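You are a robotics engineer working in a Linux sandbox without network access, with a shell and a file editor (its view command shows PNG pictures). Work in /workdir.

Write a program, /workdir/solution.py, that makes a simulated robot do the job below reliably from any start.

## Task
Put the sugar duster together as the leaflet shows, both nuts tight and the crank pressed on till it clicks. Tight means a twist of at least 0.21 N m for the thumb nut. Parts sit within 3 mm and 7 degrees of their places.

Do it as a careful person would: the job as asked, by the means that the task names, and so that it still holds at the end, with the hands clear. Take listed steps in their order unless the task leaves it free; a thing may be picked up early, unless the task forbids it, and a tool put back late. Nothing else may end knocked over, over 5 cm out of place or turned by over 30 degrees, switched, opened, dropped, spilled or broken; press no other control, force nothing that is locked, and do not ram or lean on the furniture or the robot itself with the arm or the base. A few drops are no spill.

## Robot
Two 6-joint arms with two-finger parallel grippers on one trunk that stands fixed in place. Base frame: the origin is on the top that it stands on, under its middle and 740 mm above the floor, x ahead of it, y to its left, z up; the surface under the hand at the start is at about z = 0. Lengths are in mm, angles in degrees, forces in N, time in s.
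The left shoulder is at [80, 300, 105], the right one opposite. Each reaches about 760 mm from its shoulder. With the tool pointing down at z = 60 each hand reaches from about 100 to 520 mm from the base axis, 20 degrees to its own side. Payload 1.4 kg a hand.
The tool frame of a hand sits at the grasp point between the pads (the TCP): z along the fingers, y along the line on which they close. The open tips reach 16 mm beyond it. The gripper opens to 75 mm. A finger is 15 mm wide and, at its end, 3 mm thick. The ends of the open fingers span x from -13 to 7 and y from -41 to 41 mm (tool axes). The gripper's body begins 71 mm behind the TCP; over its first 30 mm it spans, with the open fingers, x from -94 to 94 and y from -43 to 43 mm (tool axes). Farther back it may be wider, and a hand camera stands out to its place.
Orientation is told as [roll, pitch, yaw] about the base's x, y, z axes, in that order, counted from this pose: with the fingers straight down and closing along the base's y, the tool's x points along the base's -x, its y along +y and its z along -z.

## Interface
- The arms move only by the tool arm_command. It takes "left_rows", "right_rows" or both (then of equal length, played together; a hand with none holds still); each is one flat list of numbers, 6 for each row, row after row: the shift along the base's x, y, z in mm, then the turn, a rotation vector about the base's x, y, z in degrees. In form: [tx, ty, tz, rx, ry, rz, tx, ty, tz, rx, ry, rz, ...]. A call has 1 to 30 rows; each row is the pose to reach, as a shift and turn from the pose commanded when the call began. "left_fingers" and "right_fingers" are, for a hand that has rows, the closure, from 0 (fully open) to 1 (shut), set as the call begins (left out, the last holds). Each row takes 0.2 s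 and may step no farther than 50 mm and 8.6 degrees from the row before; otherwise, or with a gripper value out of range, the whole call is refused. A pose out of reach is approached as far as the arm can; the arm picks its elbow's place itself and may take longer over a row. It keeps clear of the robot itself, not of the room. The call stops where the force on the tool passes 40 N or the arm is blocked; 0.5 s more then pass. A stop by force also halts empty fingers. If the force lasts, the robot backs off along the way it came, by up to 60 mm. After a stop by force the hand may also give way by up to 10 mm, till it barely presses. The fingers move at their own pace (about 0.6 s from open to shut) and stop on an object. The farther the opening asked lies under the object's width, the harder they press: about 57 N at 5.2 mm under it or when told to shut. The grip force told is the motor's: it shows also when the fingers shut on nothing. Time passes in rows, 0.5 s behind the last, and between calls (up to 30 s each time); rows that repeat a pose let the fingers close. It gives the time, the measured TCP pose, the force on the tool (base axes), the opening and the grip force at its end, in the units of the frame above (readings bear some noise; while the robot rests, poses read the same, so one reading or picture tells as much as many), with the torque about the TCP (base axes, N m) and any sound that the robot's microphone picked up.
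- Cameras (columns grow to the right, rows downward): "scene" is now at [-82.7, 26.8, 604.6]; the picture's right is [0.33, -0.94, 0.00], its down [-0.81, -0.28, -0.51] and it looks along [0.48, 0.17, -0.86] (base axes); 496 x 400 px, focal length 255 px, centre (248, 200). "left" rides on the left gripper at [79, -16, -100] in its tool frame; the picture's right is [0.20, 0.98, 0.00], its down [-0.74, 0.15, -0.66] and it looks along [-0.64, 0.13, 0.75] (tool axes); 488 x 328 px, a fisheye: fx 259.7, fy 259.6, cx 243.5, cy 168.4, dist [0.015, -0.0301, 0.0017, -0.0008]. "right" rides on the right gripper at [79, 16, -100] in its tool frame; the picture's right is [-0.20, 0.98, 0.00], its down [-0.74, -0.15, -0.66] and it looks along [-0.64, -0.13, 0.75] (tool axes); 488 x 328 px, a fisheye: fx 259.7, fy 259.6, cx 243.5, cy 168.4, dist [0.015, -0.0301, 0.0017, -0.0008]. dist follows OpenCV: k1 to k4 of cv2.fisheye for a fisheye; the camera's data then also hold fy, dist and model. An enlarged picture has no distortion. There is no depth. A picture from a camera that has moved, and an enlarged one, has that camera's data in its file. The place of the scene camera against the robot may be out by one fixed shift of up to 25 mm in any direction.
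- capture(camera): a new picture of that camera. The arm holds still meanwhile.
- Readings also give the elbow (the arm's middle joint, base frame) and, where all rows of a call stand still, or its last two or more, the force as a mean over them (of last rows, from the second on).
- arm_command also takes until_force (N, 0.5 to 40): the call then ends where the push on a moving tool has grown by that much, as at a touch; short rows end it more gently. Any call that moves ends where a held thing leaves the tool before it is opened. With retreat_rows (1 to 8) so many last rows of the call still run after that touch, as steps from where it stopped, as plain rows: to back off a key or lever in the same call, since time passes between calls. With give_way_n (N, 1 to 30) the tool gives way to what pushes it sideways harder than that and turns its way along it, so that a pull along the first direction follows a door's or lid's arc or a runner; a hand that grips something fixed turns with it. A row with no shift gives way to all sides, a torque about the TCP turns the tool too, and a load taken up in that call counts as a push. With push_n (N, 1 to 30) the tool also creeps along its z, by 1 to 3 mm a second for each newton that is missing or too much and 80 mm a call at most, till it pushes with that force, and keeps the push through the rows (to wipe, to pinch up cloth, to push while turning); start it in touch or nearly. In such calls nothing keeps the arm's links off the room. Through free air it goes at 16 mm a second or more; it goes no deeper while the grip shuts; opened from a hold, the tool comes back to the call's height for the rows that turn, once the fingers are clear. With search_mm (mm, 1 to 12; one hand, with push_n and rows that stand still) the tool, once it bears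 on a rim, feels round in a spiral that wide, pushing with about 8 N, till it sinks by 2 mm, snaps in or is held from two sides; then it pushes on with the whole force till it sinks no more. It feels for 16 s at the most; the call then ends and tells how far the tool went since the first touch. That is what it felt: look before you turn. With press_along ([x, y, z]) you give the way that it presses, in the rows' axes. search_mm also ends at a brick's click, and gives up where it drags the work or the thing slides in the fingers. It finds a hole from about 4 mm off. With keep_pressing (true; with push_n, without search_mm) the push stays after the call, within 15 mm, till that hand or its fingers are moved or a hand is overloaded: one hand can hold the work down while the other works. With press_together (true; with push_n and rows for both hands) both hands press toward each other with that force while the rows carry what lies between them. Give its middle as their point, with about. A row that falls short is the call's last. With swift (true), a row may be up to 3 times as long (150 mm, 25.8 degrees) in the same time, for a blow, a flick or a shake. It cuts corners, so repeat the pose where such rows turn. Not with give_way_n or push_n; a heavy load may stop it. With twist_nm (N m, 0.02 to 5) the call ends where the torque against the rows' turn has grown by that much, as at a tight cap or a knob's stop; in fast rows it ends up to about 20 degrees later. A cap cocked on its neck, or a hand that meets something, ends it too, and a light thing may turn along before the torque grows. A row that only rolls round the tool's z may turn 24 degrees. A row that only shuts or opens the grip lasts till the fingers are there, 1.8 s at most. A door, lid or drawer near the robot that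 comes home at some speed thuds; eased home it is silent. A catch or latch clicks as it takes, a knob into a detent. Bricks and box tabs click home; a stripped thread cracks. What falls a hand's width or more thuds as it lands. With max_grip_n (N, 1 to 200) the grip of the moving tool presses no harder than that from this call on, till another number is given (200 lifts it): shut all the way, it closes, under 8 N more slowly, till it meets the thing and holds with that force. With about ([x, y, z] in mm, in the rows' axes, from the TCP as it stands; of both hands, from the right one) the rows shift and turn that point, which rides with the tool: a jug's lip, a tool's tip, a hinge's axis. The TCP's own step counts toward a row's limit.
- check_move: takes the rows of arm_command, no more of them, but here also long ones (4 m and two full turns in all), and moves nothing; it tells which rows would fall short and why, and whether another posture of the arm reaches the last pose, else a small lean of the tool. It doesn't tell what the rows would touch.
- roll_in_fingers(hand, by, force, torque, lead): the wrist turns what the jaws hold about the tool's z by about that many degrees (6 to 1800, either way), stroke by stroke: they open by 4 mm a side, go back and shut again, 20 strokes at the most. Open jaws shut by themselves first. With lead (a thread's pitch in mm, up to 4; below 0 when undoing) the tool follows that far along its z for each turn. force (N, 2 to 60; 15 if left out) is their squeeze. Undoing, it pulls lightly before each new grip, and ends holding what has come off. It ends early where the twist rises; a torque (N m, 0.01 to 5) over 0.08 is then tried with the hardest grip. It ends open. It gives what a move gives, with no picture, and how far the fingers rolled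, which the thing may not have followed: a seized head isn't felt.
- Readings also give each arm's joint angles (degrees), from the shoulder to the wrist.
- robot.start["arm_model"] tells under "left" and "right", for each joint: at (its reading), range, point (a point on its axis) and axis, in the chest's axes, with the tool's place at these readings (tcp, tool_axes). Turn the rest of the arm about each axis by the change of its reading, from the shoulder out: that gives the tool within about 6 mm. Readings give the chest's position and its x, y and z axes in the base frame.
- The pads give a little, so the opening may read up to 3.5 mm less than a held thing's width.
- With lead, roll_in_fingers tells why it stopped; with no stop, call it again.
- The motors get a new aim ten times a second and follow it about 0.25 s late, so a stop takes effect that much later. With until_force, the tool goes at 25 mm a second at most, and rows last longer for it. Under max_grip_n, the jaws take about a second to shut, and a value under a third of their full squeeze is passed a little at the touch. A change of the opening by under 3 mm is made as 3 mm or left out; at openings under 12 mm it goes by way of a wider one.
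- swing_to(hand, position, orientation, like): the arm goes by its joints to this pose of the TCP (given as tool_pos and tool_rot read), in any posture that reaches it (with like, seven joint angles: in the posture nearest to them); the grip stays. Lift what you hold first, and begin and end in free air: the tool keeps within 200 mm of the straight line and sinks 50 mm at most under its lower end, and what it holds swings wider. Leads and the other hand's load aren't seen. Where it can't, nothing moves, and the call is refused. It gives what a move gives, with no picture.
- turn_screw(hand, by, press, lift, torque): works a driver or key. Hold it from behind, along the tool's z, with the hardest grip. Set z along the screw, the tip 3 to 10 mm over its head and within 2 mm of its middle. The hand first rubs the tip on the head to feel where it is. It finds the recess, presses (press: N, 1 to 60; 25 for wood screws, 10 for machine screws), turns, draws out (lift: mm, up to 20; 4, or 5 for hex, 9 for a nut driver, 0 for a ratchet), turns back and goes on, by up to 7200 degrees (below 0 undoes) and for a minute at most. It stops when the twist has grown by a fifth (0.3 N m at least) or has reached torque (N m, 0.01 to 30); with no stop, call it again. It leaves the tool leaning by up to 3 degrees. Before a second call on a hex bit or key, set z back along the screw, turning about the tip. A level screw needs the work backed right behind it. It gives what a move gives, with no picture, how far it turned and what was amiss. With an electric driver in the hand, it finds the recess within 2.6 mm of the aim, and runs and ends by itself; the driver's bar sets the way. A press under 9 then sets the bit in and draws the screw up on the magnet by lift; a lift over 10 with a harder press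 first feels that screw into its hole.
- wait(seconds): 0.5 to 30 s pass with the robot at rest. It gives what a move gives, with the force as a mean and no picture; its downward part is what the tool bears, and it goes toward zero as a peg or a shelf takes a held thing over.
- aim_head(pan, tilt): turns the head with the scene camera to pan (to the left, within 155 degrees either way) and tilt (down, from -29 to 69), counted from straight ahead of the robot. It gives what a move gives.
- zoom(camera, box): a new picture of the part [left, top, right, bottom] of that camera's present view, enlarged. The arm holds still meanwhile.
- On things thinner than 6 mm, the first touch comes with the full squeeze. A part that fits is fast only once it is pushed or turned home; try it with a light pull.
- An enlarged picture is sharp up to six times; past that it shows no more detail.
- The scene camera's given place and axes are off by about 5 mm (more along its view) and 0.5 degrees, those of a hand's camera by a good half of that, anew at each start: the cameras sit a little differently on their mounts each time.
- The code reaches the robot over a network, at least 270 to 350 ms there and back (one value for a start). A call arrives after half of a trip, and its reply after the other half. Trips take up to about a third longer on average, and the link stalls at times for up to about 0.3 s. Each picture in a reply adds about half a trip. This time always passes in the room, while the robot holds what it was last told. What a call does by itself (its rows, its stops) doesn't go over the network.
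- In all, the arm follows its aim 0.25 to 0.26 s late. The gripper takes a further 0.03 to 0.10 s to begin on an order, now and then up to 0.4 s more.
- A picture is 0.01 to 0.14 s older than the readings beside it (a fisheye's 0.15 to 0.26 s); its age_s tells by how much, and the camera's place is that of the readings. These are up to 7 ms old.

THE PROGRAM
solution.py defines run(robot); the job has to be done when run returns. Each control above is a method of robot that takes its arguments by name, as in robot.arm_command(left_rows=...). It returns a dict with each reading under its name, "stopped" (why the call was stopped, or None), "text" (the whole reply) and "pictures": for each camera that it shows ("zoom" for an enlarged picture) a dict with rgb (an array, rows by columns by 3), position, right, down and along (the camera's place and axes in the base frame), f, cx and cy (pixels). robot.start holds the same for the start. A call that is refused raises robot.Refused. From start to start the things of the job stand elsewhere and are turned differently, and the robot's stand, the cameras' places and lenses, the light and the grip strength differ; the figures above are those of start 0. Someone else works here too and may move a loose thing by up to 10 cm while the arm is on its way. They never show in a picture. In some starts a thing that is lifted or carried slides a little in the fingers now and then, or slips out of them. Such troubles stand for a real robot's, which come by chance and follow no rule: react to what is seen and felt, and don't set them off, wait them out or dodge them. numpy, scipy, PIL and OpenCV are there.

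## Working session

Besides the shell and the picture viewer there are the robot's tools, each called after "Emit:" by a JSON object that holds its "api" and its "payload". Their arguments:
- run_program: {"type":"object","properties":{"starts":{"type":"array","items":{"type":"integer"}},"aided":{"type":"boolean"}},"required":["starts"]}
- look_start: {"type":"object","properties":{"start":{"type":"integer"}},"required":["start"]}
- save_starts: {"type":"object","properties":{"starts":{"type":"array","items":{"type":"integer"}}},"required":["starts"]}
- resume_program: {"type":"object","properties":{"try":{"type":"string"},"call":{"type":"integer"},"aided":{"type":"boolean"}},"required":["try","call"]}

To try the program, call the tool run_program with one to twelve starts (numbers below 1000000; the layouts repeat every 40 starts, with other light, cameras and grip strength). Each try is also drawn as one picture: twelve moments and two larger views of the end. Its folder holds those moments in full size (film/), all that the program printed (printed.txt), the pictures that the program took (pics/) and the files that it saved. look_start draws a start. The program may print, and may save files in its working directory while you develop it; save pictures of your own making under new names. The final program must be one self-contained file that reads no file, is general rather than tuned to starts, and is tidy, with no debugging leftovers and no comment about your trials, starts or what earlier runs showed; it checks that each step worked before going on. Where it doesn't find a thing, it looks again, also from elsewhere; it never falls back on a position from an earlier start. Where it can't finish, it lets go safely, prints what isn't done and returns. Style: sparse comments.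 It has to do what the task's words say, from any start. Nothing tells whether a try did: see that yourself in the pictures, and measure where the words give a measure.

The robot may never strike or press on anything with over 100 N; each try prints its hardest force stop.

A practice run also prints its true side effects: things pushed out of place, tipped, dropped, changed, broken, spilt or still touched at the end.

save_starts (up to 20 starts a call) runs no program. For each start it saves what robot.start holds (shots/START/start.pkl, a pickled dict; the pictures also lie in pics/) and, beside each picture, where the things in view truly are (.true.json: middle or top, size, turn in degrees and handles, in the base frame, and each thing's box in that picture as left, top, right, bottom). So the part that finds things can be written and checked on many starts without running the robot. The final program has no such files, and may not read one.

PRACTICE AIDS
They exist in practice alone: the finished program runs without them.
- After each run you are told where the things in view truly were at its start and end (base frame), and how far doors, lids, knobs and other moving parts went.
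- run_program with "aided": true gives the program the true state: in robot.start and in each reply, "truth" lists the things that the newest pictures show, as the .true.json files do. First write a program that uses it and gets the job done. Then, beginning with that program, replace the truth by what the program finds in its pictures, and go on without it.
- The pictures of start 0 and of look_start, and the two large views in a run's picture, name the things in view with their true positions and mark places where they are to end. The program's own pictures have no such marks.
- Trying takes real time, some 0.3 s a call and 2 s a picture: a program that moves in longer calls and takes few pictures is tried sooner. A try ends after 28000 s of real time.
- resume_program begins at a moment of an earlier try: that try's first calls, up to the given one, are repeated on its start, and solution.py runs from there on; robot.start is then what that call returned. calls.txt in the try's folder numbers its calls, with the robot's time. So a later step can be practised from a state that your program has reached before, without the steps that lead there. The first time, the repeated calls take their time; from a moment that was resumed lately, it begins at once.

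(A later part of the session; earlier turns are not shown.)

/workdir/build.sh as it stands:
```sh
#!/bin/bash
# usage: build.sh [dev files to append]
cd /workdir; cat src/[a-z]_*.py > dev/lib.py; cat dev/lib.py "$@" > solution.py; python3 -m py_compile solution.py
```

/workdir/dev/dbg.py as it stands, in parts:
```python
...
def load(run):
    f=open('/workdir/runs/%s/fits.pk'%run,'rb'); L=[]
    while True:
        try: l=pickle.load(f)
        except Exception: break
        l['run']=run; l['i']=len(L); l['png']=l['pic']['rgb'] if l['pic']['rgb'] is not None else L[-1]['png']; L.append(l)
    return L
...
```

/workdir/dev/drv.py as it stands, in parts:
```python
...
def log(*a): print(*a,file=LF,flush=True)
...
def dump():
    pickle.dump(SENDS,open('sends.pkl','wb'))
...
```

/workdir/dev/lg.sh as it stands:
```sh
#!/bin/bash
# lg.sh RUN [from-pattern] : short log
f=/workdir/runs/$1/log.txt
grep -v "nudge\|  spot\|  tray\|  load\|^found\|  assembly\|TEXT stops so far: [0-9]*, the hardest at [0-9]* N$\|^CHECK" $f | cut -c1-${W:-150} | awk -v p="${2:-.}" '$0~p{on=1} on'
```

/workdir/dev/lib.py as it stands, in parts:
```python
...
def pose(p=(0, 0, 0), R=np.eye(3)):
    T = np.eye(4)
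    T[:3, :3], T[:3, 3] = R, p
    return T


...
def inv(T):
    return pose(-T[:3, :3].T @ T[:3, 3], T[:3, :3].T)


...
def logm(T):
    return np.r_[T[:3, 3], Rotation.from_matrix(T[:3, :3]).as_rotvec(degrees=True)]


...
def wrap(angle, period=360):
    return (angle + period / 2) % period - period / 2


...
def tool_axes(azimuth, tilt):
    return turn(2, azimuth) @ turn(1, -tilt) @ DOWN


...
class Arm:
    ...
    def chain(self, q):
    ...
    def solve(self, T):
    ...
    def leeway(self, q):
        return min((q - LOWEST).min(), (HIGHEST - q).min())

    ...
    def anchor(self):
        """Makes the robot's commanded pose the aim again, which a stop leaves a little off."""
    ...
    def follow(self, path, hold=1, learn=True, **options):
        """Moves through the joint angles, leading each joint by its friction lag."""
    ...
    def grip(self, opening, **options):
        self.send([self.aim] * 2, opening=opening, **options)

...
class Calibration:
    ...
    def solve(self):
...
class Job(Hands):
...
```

```bash
cd /workdir; grep -h "ring" runs/014_start{0,2}/log.txt runs/015_start0/log.txt runs/028_start{0,2}/log.txt | cut -c1-200; head -20 runs/028_start0/log.txt | cut -c1-250; python3 - <<'E'
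import json,glob
for s in range(20):
    out={}
    for f in glob.glob('/workdir/shots/%d/pics/*.true.json'%s):
        d=json.load(open(f)); d=d if isinstance(d,list) else d.get('things',d)
        for t in d: out[t['name']]=t.get('centre')
    print(s,' '.join('%s %s'%(k.split()[-1],[int(x) for x in out[k][:2]] if k in out else None) for k in ('duster base','bearing ring','spout collar','hopper tube','sieve cup','shaft bush','hopper tray','pan tray')))
E
```

```text
TROUBLE the bearing ring was not found 184.7
<run_path>.Trouble: the bearing ring was not found
During handling of the above exception, another exception occurred:
   TEXT left hand out of reach, approached as far as the arm can: row 18 (row 18: the arm can't take that pose from this posture; short by 14.0 mm and 2.0 degrees)
   TRUTH thumb nut [396. 409.  11.] 28.0 {'tilt': 0}
   TRUTH square column [495. 390.  66.] -90.0 {'tilt': 0}
found spout collar [277.39 -42.33   2.49] 0.99/87
found sieve cup [ 253.97 -213.14    2.52] 0.96/105
found bridge [ 471.19 -115.76   12.  ] 0.89/213
found thumb nut [383.4  402.42   2.52] 0.94/36
found lid [ 330.23 -204.07    2.49] 0.92/65
found thumb nut [327.81 355.11   2.52] 0.92/38
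found hopper tube [ 67.14 -76.83   2.49] 0.89/131
found column [481.07 437.36   4.09] 0.84/115
found catch pan [269.56 539.76   2.65] 0.80/264
found column [481.42 382.56   4.03] 0.80/118
found wire grid [438.09 542.9    2.44] 0.67/437
found crank [394.18 -93.51   2.52] 0.77/87
found bush [ 405.25 -222.37    2.49] 0.78/37
found paddle [355.25 -41.71   2.54] 0.73/86
   TEXT left hand out of reach, approached as far as the arm can: row 5 (row 5: joint 4 at its end (1 is at the shoulder); short by 21.0 mm and 5.0 degrees)
   TEXT left hand out of reach, approached as far as the arm can: row 1 (row 1: joint 4 at its end (1 is at the shoulder); short by 12.0 mm and 2.0 degrees)
follow base 0.92/304 [-0.13  0.06  0.29 -0.02  0.    0.02]
0 base [325, 182] ring None collar [293, -40] tube [85, -72] cup [269, -206] bush [421, -219] tray [370, -110] tray [370, 490]
1 base [346, 91] ring [272, 264] collar [164, -352] tube [145, -144] cup [254, -250] bush [356, -278] tray None tray None
2 base [321, 183] ring None collar [258, -25] tube [241, -156] cup [161, -74] bush [360, -181] tray [370, -110] tray [370, 490]
3 base [353, 97] ring [170, 285] collar [304, -379] tube [177, -322] cup [103, -130] bush [425, -279] tray None tray None
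4 base [373, -40] ring [138, 154] collar [258, -225] tube [136, -415] cup [146, -227] bush [321, -460] tray None tray None
5 base [374, -134] ring [94, -71] collar None tube [642, -518] cup [437, -438] bush [505, -279] tray None tray None
6 base [376, -213] ring [174, 55] collar [257, -555] tube [97, -495] cup [107, -634] bush [323, -577] tray None tray None
7 base [390, 173] ring [300, 391] collar [236, -52] tube [114, -92] cup [132, -176] bush [295, 14] tray None tray [364, 474]
8 base [344, 93] ring None collar [124, -141] tube [258, -210] cup [258, -295] bush [390, -246] tray [370, -210] tray None
9 base [369, 190] ring [220, 393] collar [258, -25] tube [145, -195] cup [132, -37] bush [417, -189] tray None tray None
10 base [380, 93] ring [169, 368] collar [258, -125] tube [93, -136] cup [234, -303] bush [424, -144] tray None tray None
11 base [326, 188] ring [150, 548] collar [136, -29] tube [122, -157] cup [287, -268] bush [362, -198] tray [370, -110] tray None
12 base [395, -209] ring [263, 39] collar [150, -429] tube [76, -552] cup [257, -547] bush [430, -614] tray None tray None
13 base [286, 144] ring [118, 425] collar [29, -111] tube [121, -129] cup [223, -320] bush [319, -235] tray None tray None
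14 base [299, 74] ring [181, 304] collar [258, -125] tube [67, -118] cup [291, -370] bush [370, -292] tray None tray None
15 base [346, -217] ring [127, -2] collar [215, -515] tube [43, -673] cup [47, -520] bush [288, -709] tray None tray None
16 base [354, 178] ring [106, 494] collar [234, -27] tube [258, -110] cup [144, -140] bush [405, -259] tray None tray None
17 base [362, -180] ring [265, 13] collar [124, -426] tube [142, -526] cup [52, -571] bush [359, -657] tray None tray None
18 base [373, 187] ring [123, 414] collar [258, -25] tube [258, -110] cup [127, -98] bush [324, -230] tray None tray None
19 base [349, 85] ring None collar [258, -125] tube [138, -184] cup [242, -211] bush [406, -258] tray None tray [379, 384]
```

View /workdir/runs/028_start2/film.png

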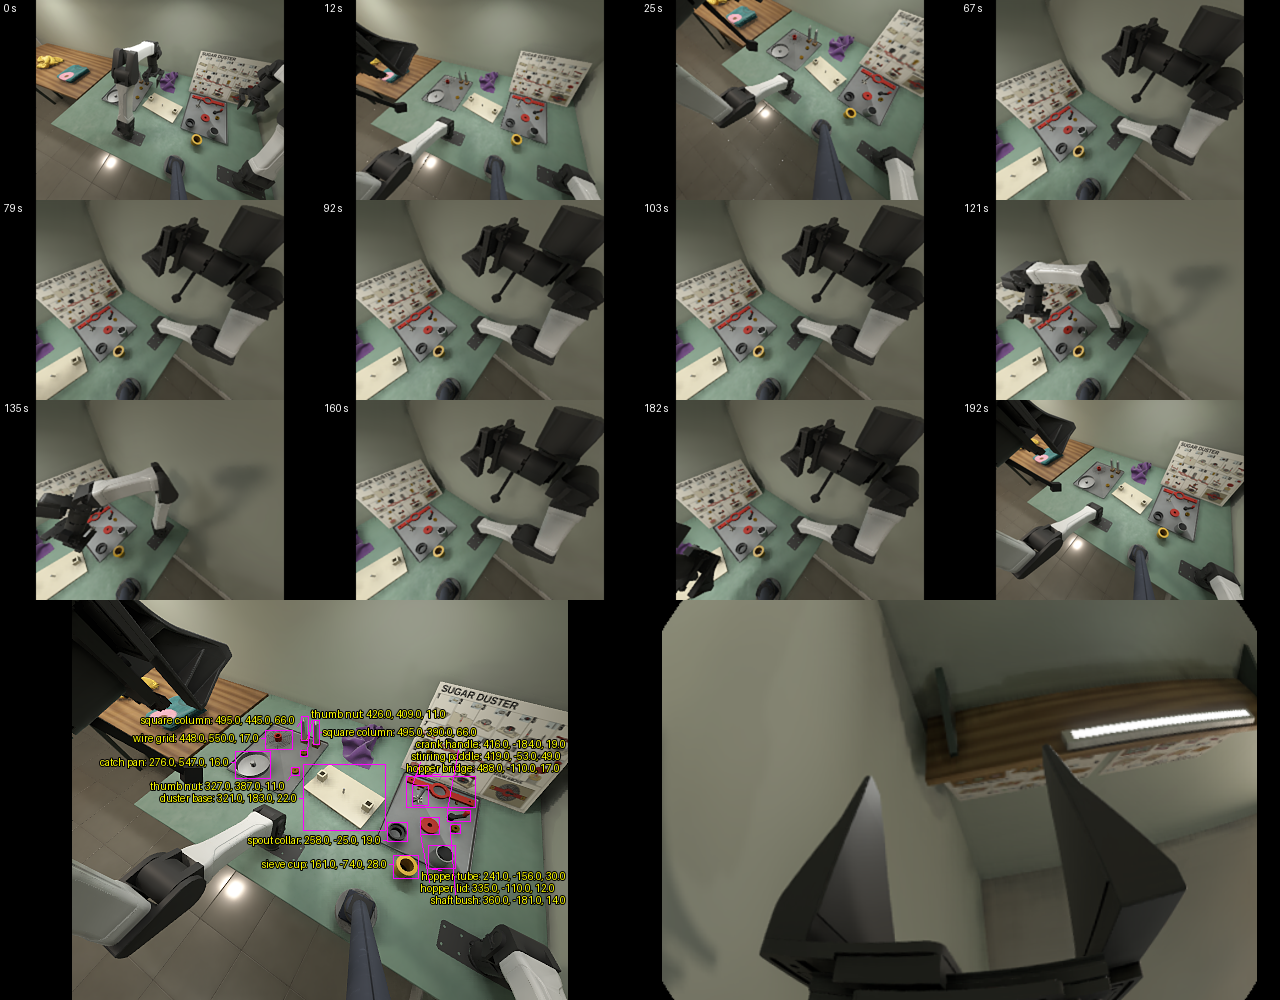

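```bash
cd /workdir; ls runs/014_start2 runs/015_start0 | head -30; grep -l "bearing ring" runs/0*_start{0,2,8}/*.txt runs/0*_start{0,2,8}/pics/*.json 2>/dev/null| head; grep -h -i "ring" runs/014_start{0,2}/printed.txt runs/015_start0/printed.txt | cut -c1-200 | head; ls runs/028_start2/pics | tail -12; cat dev/mont.py
```

```text
runs/014_start2:
film
film.png
log.txt
pics
printed.txt
solution.py

runs/015_start0:
calls.txt
film
film.png
log.txt
pics
printed.txt
solution.py
tiles.pkl
runs/013_start0/printed.txt
runs/028_start2/log.txt
runs/028_start2/printed.txt
066_zoom.json
066_zoom.png
068_zoom.json
068_zoom.png
071_zoom.json
071_zoom.png
073_zoom.json
073_zoom.png
076_zoom.json
076_zoom.png
081_zoom.json
081_zoom.png
import sys
from PIL import Image, ImageDraw
def mont(fs,out,cols=3,scale=1):
    ims=[Image.open(f).convert('RGB') for f in fs]
    w=max(i.width for i in ims); h=max(i.height for i in ims)
    W=Image.new('RGB',(w*cols,h*((len(ims)+cols-1)//cols)))
    for i,im in enumerate(ims):
        ImageDraw.Draw(im).text((2,2),fs[i].split('/')[-1],fill=(255,255,0))
        W.paste(im,((i%cols)*w,(i//cols)*h))
    if scale!=1: W=W.resize((int(W.width*scale),int(W.height*scale)),Image.LANCZOS)
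    W.save(out)
if __name__=='__main__':
    mont(sys.argv[3:],'/workdir/m1.png',int(sys.argv[1]),float(sys.argv[2]))
```

```bash
cd /workdir; head -c 1200 runs/014_start2/log.txt; echo; python3 dev/mont.py 3 .75 $(ls runs/028_start2/pics/*_zoom.png | tail -7 | head -6)
```

```text
(no output)
```

View /workdir/m1.png

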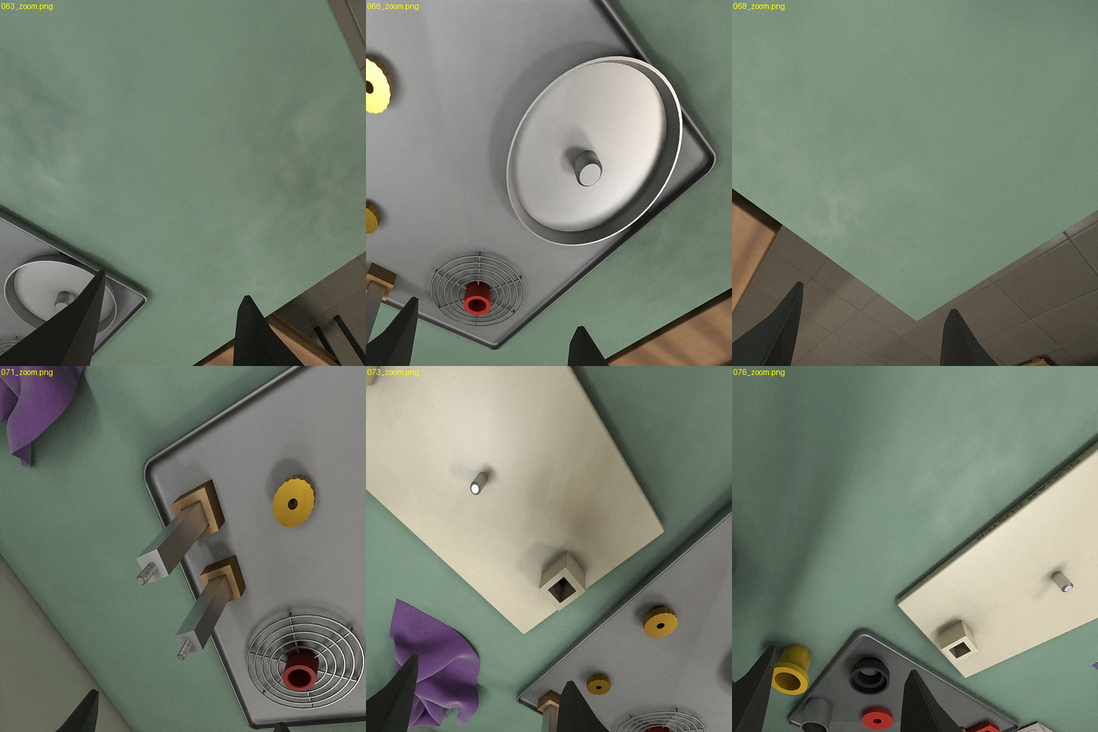

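```bash
cd /workdir; grep -i "ring" runs/013_start0/printed.txt | cut -c1-300 | head -5; for s in 0 2; do cut -c1-420 runs/014_start$s/printed.txt | head -8; done; cut -c1-300 runs/015_start0/printed.txt | head
```

```text
bearing ring ValueError('min() iterable argument is empty')
Traceback (most recent call last):
  File "solution.py", line 1156, in run
    for arm in job.arms: arm.swing(np.r_[arm.q[0],PARKED[1:]]); arm.swing(PARKED)
                         ~~~~~~~~~^^^^^^^^^^^^^^^^^^^^^^^^^^^^
Traceback (most recent call last):
  File "solution.py", line 1156, in run
    for arm in job.arms: arm.swing(np.r_[arm.q[0],PARKED[1:]]); arm.swing(PARKED)
                         ~~~~~~~~~^^^^^^^^^^^^^^^^^^^^^^^^^^^^
```

```bash
cd /workdir; W=190 dev/lg.sh 028_start1 "^bridge" | awk '!/stroke/ || NR%6==0' | head -130
```

```text
bridge right cost 6.9 tilt 39 75 451.2
  at grip [-1.07  0.89 -0.46 -0.05  1.4   0.47]
  opening 62.0 64
  column 0.73/90 [0.04 0.11 0.05 0.03 0.01 0.  ]
  column 0.75/72 [-0.05  0.05  0.01 -0.   -0.   -0.  ]
  column 0.70/93 [ 0.03 -0.37  0.08  0.08  0.01  0.  ]
  column 0.75/72 [ 0.45 -0.23  0.04  0.03  0.06  0.  ]
  over gate [ 0.42 -0.19 -3.74  0.36 -0.36 -0.04]
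  sink to 15.5 at 8.53 [-0.77 -0.64 -8.53  0.14 -0.44  0.06] [3.8 7.7 1.4]
  sink to 2.5 at 0.98 [-0.75 -1.89 -0.98 -0.47  0.48  0.31] [4.3 7.5 3.1]
   TRUTH hopper bridge [347.  92. 124.] -98.0 {'tilt': 0}
  bridge 0.73/313 [ 1.63 -0.83 -0.36  0.   -0.07 -0.12]
  PLACED [ 1.3  -1.02 -0.36  0.   -0.07 -0.31]
DONE bridge
thumb nut left cost 9.3 tilt 22 46 505.4
  at grip [-0.29  0.15 -1.65  0.07  0.32 -0.09]
  opening 26.0 28
  column 0.69/67 [-0.05  0.2   0.07 -0.02 -0.    0.02]
  column 0.49/67 [ 0.35  0.6   0.08 -0.08  0.06 -0.01]
  over gate [-0.22  0.12 -2.93 -0.54 -0.31  3.05]
  sink to 7.2 at 7.55 [ 0.33 -1.73 -7.55  0.3   0.19  0.44] [ 4.  -4.8  3.9]
  sink to 7.2 at 6.94 [ 0.2  -1.38 -6.94  0.2   0.13  0.27] [-0.3 -0.3  5.1]
   TRUTH thumb nut [332.  -6. 142.] 29.0 {'tilt': 0}
  thumb nut 0.89/304 [-2.04  2.2   2.36  0.1  -0.26 -0.  ]
  PLACED [   2.7     1.62    2.36   -0.17   -0.27 -105.  ]
tighten left 43.0 42 -90
  stroke 3 [-3.68 -1.08  1.79 -0.13  0.58 -0.32] [ 0.07 -0.09  0.07] 26.8 619.2
  stroke 9 [-3.09 -2.33  1.48 -0.39  0.5  -0.98] [ 0.06 -0.09  0.12] 26.8 713.6
   TRUTH thumb nut [333.  -6. 138.] 163.0 {'tilt': 0}
  stroke 14 [-3.07 -1.25  2.83 -0.55  0.32 -0.71] [ 0.04 -0.09  0.1 ] 26.8 791.0
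   TEXT stops so far: 1, the hardest at 44 N | stopped in row 3 (left hand): the torque grew by the amount asked; the commanded pose is now the measured one
  a 31 [-0.72 -2.44  2.82  0.12  0.13 -2.72] [ 0.04 -0.05  0.14] 26.4 819.6
  a 28 [-0.72 -2.41  2.92  0.08  0.24 -3.07] [ 0.1  -0.01  0.14] 26.4 821.1
  a 25 [-0.7  -2.39  3.11  0.06  0.25 -2.98] [ 0.1  -0.02  0.14] 26.4 822.6
  a 22 [-0.6  -2.38  3.08  0.09  0.31 -2.84] [0.13 0.04 0.16] 26.4 824.0
  a 19 [-1.04 -2.67  3.16  0.07  0.29 -2.69] [ 0.13 -0.01  0.22] 26.4 825.5
  a 16 [-1.31 -2.47  3.22 -0.03  0.21 -2.82] [0.15 0.02 0.2 ] 26.4 827.2
  a 13 [-1.24 -2.49  3.15  0.    0.26 -3.2 ] [ 0.21 -0.01  0.22] 26.4 828.7
  a 10 [-1.45 -2.48  3.11  0.06  0.2  -3.27] [ 0.21 -0.05  0.31] 26.4 830.1
  a 7 [-1.52 -2.31  3.16  0.1   0.12 -3.41] [ 0.16 -0.06  0.33] 26.4 831.6
  a 4 [-1.52 -2.37  3.11  0.17  0.1  -3.59] [ 0.2  -0.07  0.38] 26.4 833.1
  a 1 [-1.39 -2.36  3.11  0.28  0.14 -3.39] [ 0.31 -0.08  0.47] 26.4 834.6
  thumb nut 0.84/346 [ 0.09  2.89  0.21  0.06  0.14 -0.  ]
  PLACED [  -0.01    1.99    0.66   -0.04   -0.11 -105.  ]
DONE thumb nut
   TEXT left hand out of reach, approached as far as the arm can: row 13 (row 13: the arm can't take that pose from this posture; short by 20.0 mm and 2.0 degrees) | stops so far: 1, the har
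anchor [-0.92  0.19  0.03  1.55 -3.13 -1.19] 846.6
thumb nut left cost 8.6 tilt 15 46 851.5
  at grip [-0.81  0.58 -0.98 -0.43  0.5   1.1 ]
  opening 26.8 28
  column 0.66/62 [ 0.09  0.59  0.11 -0.07  0.04 -0.  ]
  column 0.62/61 [-0.2  -0.15 -0.04  0.04 -0.03 -0.  ]
  over gate [ 0.01 -0.23 -4.14  0.34  0.14 -0.17]
  sink to 7.2 at 7.41 [ 1.74  0.18 -7.41  0.23  0.48  0.18] [ 5.1 -1.   4. ]
  sink to 7.2 at 6.84 [ 1.55  0.06 -6.84  0.11  0.16  0.15] [-4.7  2.4  2.6]
   TRUTH thumb nut [360. 188. 142.] -139.0 {'tilt': 0}
  thumb nut 0.91/303 [-1.41  1.8   1.57 -0.08 -0.43 -0.  ]
  PLACED [  1.42   1.41   1.57  -0.35  -0.31 -75.  ]
tighten left 26.999999999999996 36 -90
  stroke 4 [-2.86 -4.33  0.22 -0.56  0.52 -0.61] [ 0.13 -0.1   0.11] 26.4 977.0
   TRUTH thumb nut [360. 187. 138.] 55.0 {'tilt': 0}
  stroke 15 [-2.06 -6.92 -0.3  -1.28  0.31 -0.98] [ 0.09 -0.1   0.11] 25.6 1144.3
   TEXT stops so far: 1, the hardest at 44 N | stopped in row 19 (left hand): the torque grew by the amount asked; the commanded pose is now the measured one
  a -79 [-1.66 -4.42 -0.23 -0.87  0.22 -2.85] [ 0.01 -0.04  0.22] 26.8 1162.2
  a -82 [-1.39 -4.63 -0.36 -0.99  0.38 -2.86] [-0.08 -0.06  0.29] 26.8 1163.7
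  a -85 [-1.27 -4.74 -0.33 -1.13  0.51 -3.31] [-0.04 -0.05  0.3 ] 26.8 1165.1
  a -88 [-2.54 -6.23 -0.28 -1.16  0.25 -3.33] [ 0.13 -0.13  0.32] 26.8 1166.6
  a -91 [-1.78 -5.07 -0.12 -1.29  0.42 -3.54] [ 0.05 -0.09  0.34] 26.8 1168.1
  a 33 [ 1.82 -0.74 -0.58  0.09  0.02 -2.87] [0.19 0.11 0.38] 26.0 1177.3
  a 30 [ 0.89 -2.5  -0.66 -0.03 -0.12 -3.91] [0.12 0.08 0.4 ] 26.0 1178.8
  a 27 [ 1.02 -2.63 -0.51 -0.04 -0.15 -4.01] [0.26 0.09 0.48] 26.0 1180.2
  thumb nut 0.86/302 [ 1.1   2.22  0.89 -0.19  0.08 -0.  ]
  PLACED [ -2.41   1.86   2.34  -0.12   0.1  -75.  ]
DONE thumb nut
   TEXT left hand out of reach, approached as far as the arm can: row 13 (row 13: the arm can't take that pose from this posture; short by 7.0 mm and 1.0 degrees) | stops so far: 1, the hard
anchor refused
anchor [-28.9  -18.18  -5.9   -4.53 -26.47 -28.04] 1191.3
spout collar right cost 8.7 tilt 27 74 1197.3
   TEXT right hand out of reach, approached as far as the arm can: row 5 (row 5: the arm would meet the robot's body; short by 4.0 mm and 0.0 degrees) | stops so far: 1, the hardest at 44 N
   TEXT right hand out of reach, approached as far as the arm can: row 4 (row 4: the arm would meet the robot's body; short by 3.0 mm and 0.0 degrees) | stops so far: 1, the hardest at 44 N
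   TEXT right hand out of reach, approached as far as the arm can: row 2 (row 2: the arm would meet the robot's body; short by 4.0 mm and 0.0 degrees) | stops so far: 1, the hardest at 44 N
  at grip [-12.35  -0.99 -25.22   0.17   1.32  -0.05]
  opening 0.0 56
TROUBLE the spout collar was not caught 1212.1
   TEXT left hand out of reach, approached as far as the arm can: row 1 (row 1: the arm can't take that pose from this posture; short by 32.0 mm and 8.0 degrees) | stops so far: 1, the harde
anchor [ 0.37  0.87 -0.04  1.39 -0.89 -0.14] 1220.7
follow base 0.65/1075 [-1.99 -0.61 -0.68  0.21 -0.07 -0.4 ]
spout collar right cost 8.6 tilt 27 74 1235.5
  at grip [-12.83   0.95 -18.37   0.64   2.59  -0.13]
  opening 0.0 56
TROUBLE the spout collar was not caught 1252.2
follow base 0.65/1075 [-1.98 -0.58 -0.67  0.21 -0.07 -0.38]
spout collar right cost 8.7 tilt 27 74 1271.9
   TEXT right hand out of reach, approached as far as the arm can: row 6 (row 6: the arm would meet the robot's body; short by 5.0 mm and 0.0 degrees) | stops so far: 1, the hardest at 44 N
   TEXT right hand out of reach, approached as far as the arm can: row 2 (row 2: the arm would meet the robot's body; short by 5.0 mm and 0.0 degrees) | stops so far: 1, the hardest at 44 N
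  at grip [-14.51   1.65 -18.55   0.63   3.05  -0.26]
  opening 0.0 56
TROUBLE the spout collar was not caught 1287.6
   TEXT right hand out of reach, approached as far as the arm can: row 13 (row 13: the arm can't take that pose from this posture; short by 22.0 mm and 5.0 degrees) | stops so far: 1, the ha
follow base 0.66/1075 [-1.95 -0.7  -0.78  0.2  -0.07 -0.39]
   TEXT stops so far: 2, the hardest at 44 N | stopped in row 22 (right hand): the force on the tool passed its limit at 42 N (the readings are from after the stop); the commanded pose is no
TROUBLE the right arm stopped: stopped in row 22 (right hand): the force on the tool passed its limit at 42 N (the readings are from after the stop); the commanded pose is now the measured o
   TEXT right hand out of reach, approached as far as the arm can: row 15 (row 15: the arm can't take that pose from this posture; short by 26.0 mm and 5.0 degrees) | stops so far: 2, the ha
anchor [-0.99  1.04  0.42  1.57 -3.64 -2.32] 1313.3
follow base 0.65/1076 [-1.99 -0.65 -0.67  0.21 -0.07 -0.43]
   TEXT right hand out of reach, approached as far as the arm can: row 20 (row 20: the arm would meet the robot's body; short by 5.0 mm and 1.0 degrees) | stops so far: 2, the hardest at 44 
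spout collar right cost 8.7 tilt 27 74 1322.6
   TEXT right hand out of reach, approached as far as the arm can: row 4 (row 4: the arm would meet the robot's body; short by 6.0 mm and 0.0 degrees) | stops so far: 2, the hardest at 44 N
   TEXT right hand out of reach, approached as far as the arm can: row 2 (row 2: the arm would meet the robot's body; short by 9.0 mm and 1.0 degrees) | stops so far: 2, the hardest at 44 N
   TEXT right hand out of reach, approached as far as the arm can: row 6 (row 6: the arm would meet the robot's body; short by 5.0 mm and 1.0 degrees) | stops so far: 2, the hardest at 44 N
   TEXT right hand out of reach, approached as far as the arm can: row 2 (row 2: the arm would meet the robot's body; short by 5.0 mm and 0.0 degrees) | stops so far: 2, the hardest at 44 N
   TEXT right hand out of reach, approached as far as the arm can: row 2 (row 2: the arm would meet the robot's body; short by 4.0 mm and 0.0 degrees) | stops so far: 2, the hardest at 44 N
  at grip [ -7.67   3.36 -29.5    0.74   1.53   0.88]
  opening 0.0 56
Traceback (most recent call last):
  File "solution.py", line 1779, in run
    job.assemble(); print('all done')
    ~~~~~~~~~~~~^^
  File "solution.py", line 1672, in assemble
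    self.attempt(self.fit, step)
    ~~~~~~~~~~~~^^^^^^^^^^^^^^^^
  File "solution.py", line 1668, in attempt
    action(*arguments)
    ~~~~~~^^^^^^^^^^^^
  File "solution.py", line 1760, in _f
    def _f(self,step): TAG[0]=step.kind.name; _fit(self,step)
                                              ~~~~^^^^^^^^^^^
  File "solution.py", line 1623, in fit
    self.fetch(thing, self.target(step))
    ~~~~~~~~~~^^^^^^^^^^^^^^^^^^^^^^^^^^
```

```bash
cd /workdir
cat > dev/e12.py <<'E'
def run(robot):
    job=Job(robot); rng=np.random.default_rng(1); out=[]
    P=np.array([0,-30,105,-60,90,0.])
    for arm in job.arms: arm.follow(list(np.linspace(arm.q,P,32)),learn=False); log(arm.q)
    for aim in ((38,68),(0,60),(-38,68)): robot.aim_head(pan=aim[0],tilt=aim[1]); robot.capture(camera='scene')
    arm=job.arms[0]; arm.follow(list(np.linspace(arm.q,[0,15,100,55,90,0],32)),learn=False); arm.anchor()
    start=arm.chain(arm.aim)[0]; n=0
    while n<500:
        h=rng.uniform(-100,100); z=rng.uniform(15,110); tilt=rng.uniform(-26,50); az=rng.uniform(-130,130)
        R=tool_axes(h+az,tilt); u=np.array([np.cos(np.radians(h)),np.sin(np.radians(h)),0])
        Ts=[pose(arm.root[:3,3]+u*r+[0,0,z],R) for r in np.arange(250,69,-9.)]
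        qs=[arm.solve(T) for T in Ts]; k=0
        while k<len(qs) and arm.leeway(qs[k])>1 and abs(wrap(qs[k][0]-qs[0][0]))<80: k+=1
        if k<10: continue
        qs=list(np.linspace(arm.aim,qs[0],9)[1:-1])+qs[:k]; rows=[]
        for q in qs:
            T=arm.chain(q)[0]; rows+=[*(T-start)[:3,3].tolist(),*logm(T@inv(start))[3:].tolist()]
        try: r=robot.check_move(left_rows=rows)
        except robot.Refused as e: log('refused',e); n+=1; continue
        out.append((np.array(qs),r['text'])); n+=1
        if n<6: log(len(qs),r['text'][:600],[k for k in r if not k.startswith(('left','right'))])
    pickle.dump(out,open('checks.pkl','wb'))
E
./build.sh dev/drv.py dev/e12.py
```

```text
(no output)
```

Emit:
{"api": "run_program", "payload": {"starts": [2], "aided": true}}

```text
start 2: the program ran to its end; ended at 221 s after 513 calls; force stops 0; side effects: none; picture: runs/029_start2/film.png
truly, at the start (base frame, mm): duster base middle [321.0, 183.0, 22.0], turned -102.0 degrees; catch pan middle [276.0, 547.0, 16.0], turned 33.0 degrees; wire grid middle [448.0, 550.0, 17.0], turned -90.0 degrees; hopper bridge middle [488.0, -110.0, 17.0], turned -90.0 degrees; square column middle [495.0, 445.0, 66.0], turned -90.0 degrees; spout collar middle [258.0, -25.0, 19.0], turned -90.0 degrees; hopper tube middle [241.0, -156.0, 30.0], turned 93.0 degrees; sieve cup middle [161.0, -74.0, 28.0], turned 77.0 degrees; stirring paddle middle [419.0, -53.0, 49.0], turned 19.0 degrees; hopper lid middle [335.0, -110.0, 12.0], turned -90.0 degrees; shaft bush middle [360.0, -181.0, 14.0], turned 28.0 degrees; thumb nut middle [327.0, 387.0, 11.0], turned -143.0 degrees; thumb nut middle [426.0, 409.0, 11.0], turned 29.0 degrees; crank handle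 middle [416.0, -184.0, 19.0], turned -54.0 degrees; hopper tray middle [370.0, -110.0, 7.0], turned -90.0 degrees; pan tray middle [370.0, 490.0, 12.0], turned -90.0 degrees
truly, at the end (base frame, mm): duster base middle [321.0, 183.0, 22.0], turned -102.0 degrees; catch pan middle [276.0, 547.0, 16.0], turned 33.0 degrees; wire grid middle [448.0, 550.0, 17.0], turned -90.0 degrees; hopper bridge middle [488.0, -110.0, 17.0], turned -90.0 degrees; square column middle [495.0, 445.0, 66.0], turned -90.0 degrees; spout collar middle [258.0, -25.0, 19.0], turned -90.0 degrees; hopper tube middle [241.0, -156.0, 30.0], turned 93.0 degrees; sieve cup middle [161.0, -74.0, 28.0], turned 77.0 degrees; stirring paddle middle [419.0, -53.0, 49.0], turned 19.0 degrees; hopper lid middle [335.0, -110.0, 12.0], turned -90.0 degrees; shaft bush middle [360.0, -181.0, 14.0], turned 28.0 degrees; thumb nut middle [327.0, 387.0, 11.0], turned -143.0 degrees; thumb nut middle [426.0, 409.0, 11.0], turned 29.0 degrees; crank handle middle [416.0, -184.0, 19.0], turned -54.0 degrees; pan tray middle [370.0, 490.0, 12.0], turned -90.0 degrees; napkin middle [607.0, 226.0, 21.0], its own corners [[715.0, 184.0, 1.0], [666.0, 287.0, 1.0], [638.0, 303.0, 1.0], [479.0, 145.0, 1.0]], 25% lying open
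```

```bash
cd /workdir; cut -c1-700 runs/029_start2/log.txt | head -14; python3 dev/mont.py 3 1 $(ls runs/029_start2/pics/*_scene.png | tail -3)
```

```text
[  0.19 -31.29 104.96 -60.    90.3   -0.6 ]
[  0.2  -31.56 104.97 -59.89  90.2   -0.7 ]
anchor [ 0.    0.83 -0.55  0.17 -0.46  0.28] 33.2
24 left hand would fall short: row 22, 23, 24 (row 22: the arm would meet the robot's body; short by 7.0 mm and 0.0 degrees; no clear posture reaches the last pose from here) ['stopped', 'text', 'truth', 'pictures']
27 left hand would fall short: row 14, 15, 16, 17, 18, 19, 20, 21, 22, 23, 24, 25, 26, 27 (row 14: the arm would meet the robot's body; short by 9.0 mm and 0.0 degrees; no clear posture reaches the last pose from here) ['stopped', 'text', 'truth', 'pictures']
28 left hand would fall short: row 15, 16, 17, 18, 19, 20, 21, 22, 23, 24, 25, 26, 27, 28 (row 15: the arm would meet the robot's body; short by 5.0 mm and 0.0 degrees; no clear posture reaches the last pose from here) ['stopped', 'text', 'truth', 'pictures']
28 left hand would fall short: row 24, 25, 26, 27, 28 (row 24: the arm would meet the robot's body; short by 7.0 mm and 0.0 degrees; no clear posture reaches the last pose from here; it does with the tool turned by [-21.0, 22.0, 2.0] degrees about the base axes) ['stopped', 'text', 'truth', 'pictures']
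28 left hand would fall short: row 20, 21, 22, 23, 24, 25, 26, 27, 28 (row 20: the arm would meet the robot's body; short by 10.0 mm and 0.0 degrees; no clear posture reaches the last pose from here) ['stopped', 'text', 'truth', 'pictures']
```

View /workdir/m1.png

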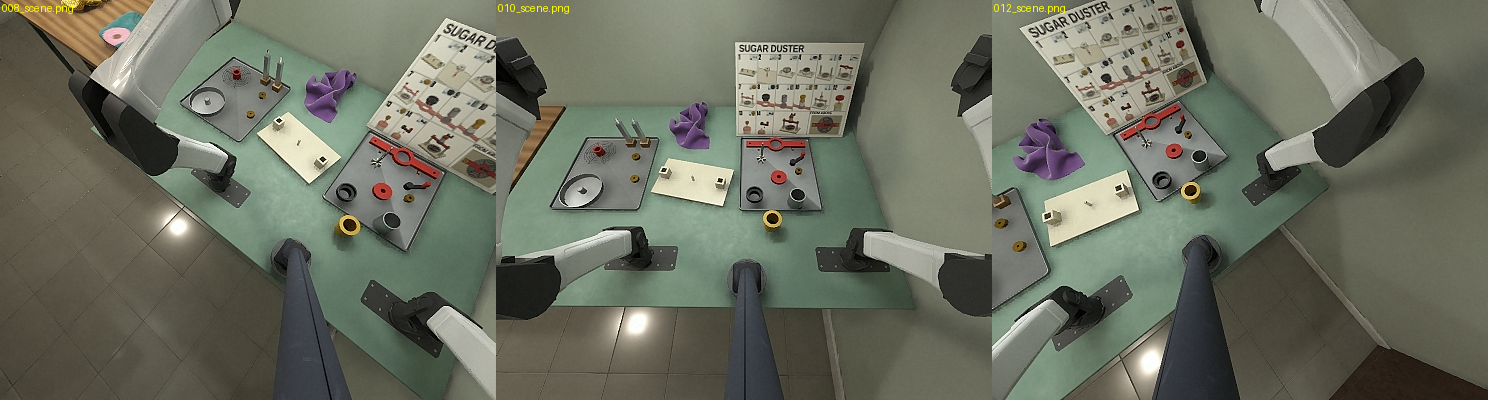

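```bash
cd /workdir; ls start0/pics pics | head -30; grep -l "bearing" -r runs/*_start{0,2,8}/ shots/{0,2,8,19} 2>/dev/null | grep -v solution | head; python3 - <<'E'
import pickle,json
for s in (0,2,8,19):
    d=pickle.load(open('/workdir/shots/%d/start.pkl'%s,'rb')); print(s,[k for k in d if not k.startswith(('left','right'))], d['text'][-300:].replace('\n',' | ') if s==0 else '')
E
```

```text
pics:

start0/pics:
000_left.json
000_left.png
000_right.json
000_right.png
000_scene.json
000_scene.png
runs/013_start0/printed.txt
runs/015_start0/tiles.pkl
runs/028_start2/log.txt
runs/028_start2/sends.pkl
runs/028_start2/printed.txt
runs/028_start2/fits.pk
runs/009_start8/grip.pkl
runs/009_start8/cal.pkl
runs/009_start8/obs.pkl
0 ['stopped', 'text', 'time_s', 'chest position', 'chest axes', 'head pan, tilt', 'pictures', 'arm_model'] rist_torque: [0.02, 0.03, -0.01] | right_opening: 75.0 | right_grasp_force: 0.0 | right_joint angles: [0.5, 26.0, 0.0, 72.1, 82.8, 89.3, 0.7] | right_elbow: [196.0, -299.0, 342.0] | chest position: [-0.1, -0.1, 105.2] | chest axes: [[1.0, 0.0, 0.0], [0.0, 1.0, 0.0], [0.0, 0.0, 1.0]] | head pan, tilt: [19.1, 59.4]
2 ['stopped', 'text', 'time_s', 'chest position', 'chest axes', 'head pan, tilt', 'pictures', 'arm_model'] 
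8 ['stopped', 'text', 'time_s', 'chest position', 'chest axes', 'head pan, tilt', 'pictures', 'arm_model'] 
19 ['stopped', 'text', 'time_s', 'chest position', 'chest axes', 'head pan, tilt', 'pictures', 'arm_model'] 
```

Emit:
{"api": "look_start", "payload": {"start": 2}}

```text
time_s: 0.0
left_tool_pos: [397.2, 294.5, 114.4]
left_tool_rot: [-0.8, 0.7, 0.3]
left_wrist_force: [0.2, 0.9, 0.0]
left_wrist_torque: [0.0, 0.0, 0.0]
left_opening: 75.0
left_grasp_force: 0.0
left_joint angles: [0.5, 25.2, 0.0, 76.3, 79.3, 89.2, 0.7]
left_elbow: [192.1, 299.0, 344.1]
right_tool_pos: [398.2, -294.0, 121.6]
right_tool_rot: [0.7, 1.2, -0.3]
right_wrist_force: [-0.6, -0.2, 0.0]
right_wrist_torque: [0.01, 0.0, -0.01]
right_opening: 75.0
right_grasp_force: 0.1
right_joint angles: [0.6, 26.0, 0.0, 73.5, 81.7, 89.3, 0.9]
right_elbow: [195.9, -299.1, 342.0]
chest position: [0.3, -0.0, 105.0]
chest axes: [[1.0, 0.0, 0.0], [0.0, 1.0, 0.0], [0.0, 0.0, 1.0]]
head pan, tilt: [21.3, 50.9]
pictures: runs/030_start2/pics/000_scene.png, runs/030_start2/pics/000_right.png, runs/030_start2/pics/000_left.png
```

```bash
cd /workdir; python3 dev/mont.py 2 1.5 $(ls runs/028_start2/pics/*_zoom.png | head -8 | sed -n '1p;3p') $(ls runs/028_start1/pics/*_zoom.png | head -8 | sed -n '1p;3p')
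```

```text
(no output)
```

View /workdir/m1.png

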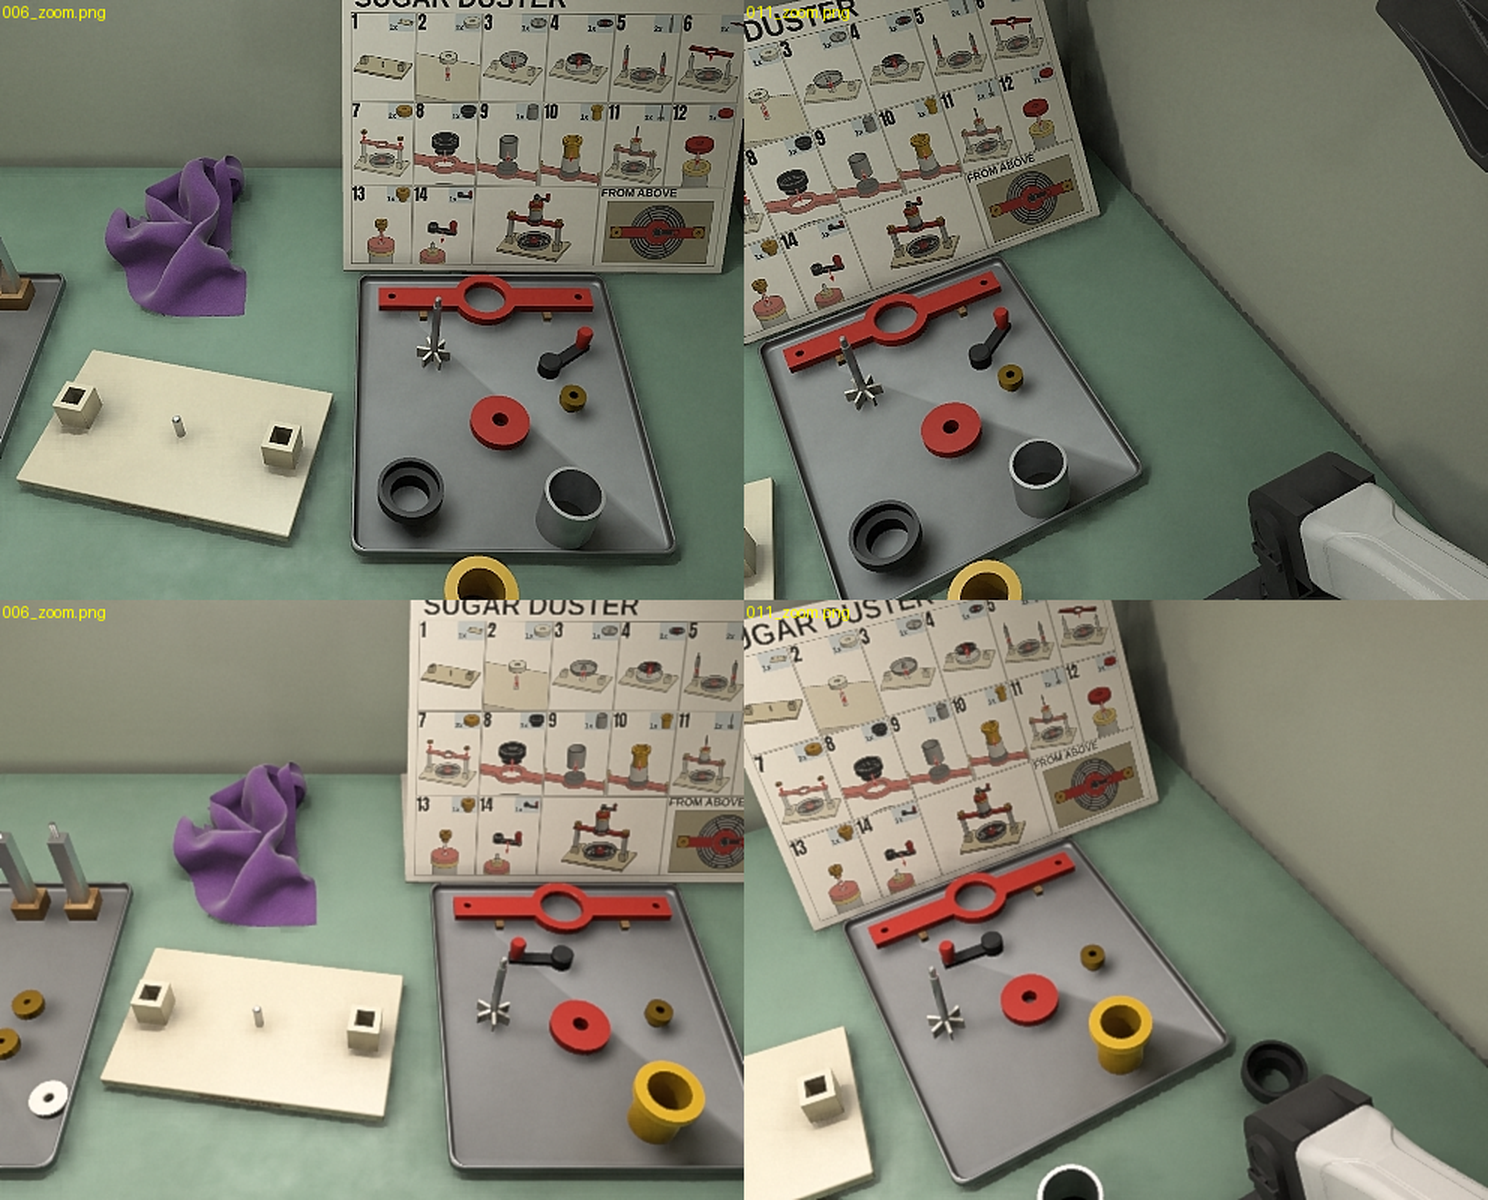

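```bash
cd /workdir; python3 - <<'E'
import pickle
def walk(o):
    if isinstance(o,dict):
        if o.get('name')=='bearing ring': yield o
        else:
            for v in o.values(): yield from walk(v)
    elif isinstance(o,(list,tuple)):
        for v in o: yield from walk(v)
for f in ('runs/009_start8/grip.pkl','runs/009_start8/cal.pkl','runs/009_start8/obs.pkl','runs/015_start0/tiles.pkl'):
    try:
        d=pickle.load(open(f,'rb')); print(f,{str({k:v for k,v in t.items() if k in('centre','foot_top_z','tilt','in','on','under')}) for t in walk(d)})
    except Exception as e: print(f,e)
E
python3 dev/mont.py 2 1.5 $(ls runs/028_start2/pics/*_zoom.png | head -8 | sed -n '6p;7p') $(ls runs/028_start0/pics/*_zoom.png | head -8 | sed -n '6p;7p')
```

```text
runs/009_start8/grip.pkl {"{'centre': [156.0, 333.0, 5.0], 'tilt': 0, 'foot_top_z': [0.0, 9.0]}"}
runs/009_start8/cal.pkl {"{'centre': [156.0, 333.0, 5.0], 'tilt': 0, 'foot_top_z': [0.0, 9.0]}"}
runs/009_start8/obs.pkl {"{'centre': [156.0, 333.0, 5.0], 'tilt': 0, 'foot_top_z': [0.0, 9.0]}"}
runs/015_start0/tiles.pkl {"{'centre': [132.0, 396.0, 5.0], 'tilt': 0, 'foot_top_z': [0.0, 9.0]}"}
```

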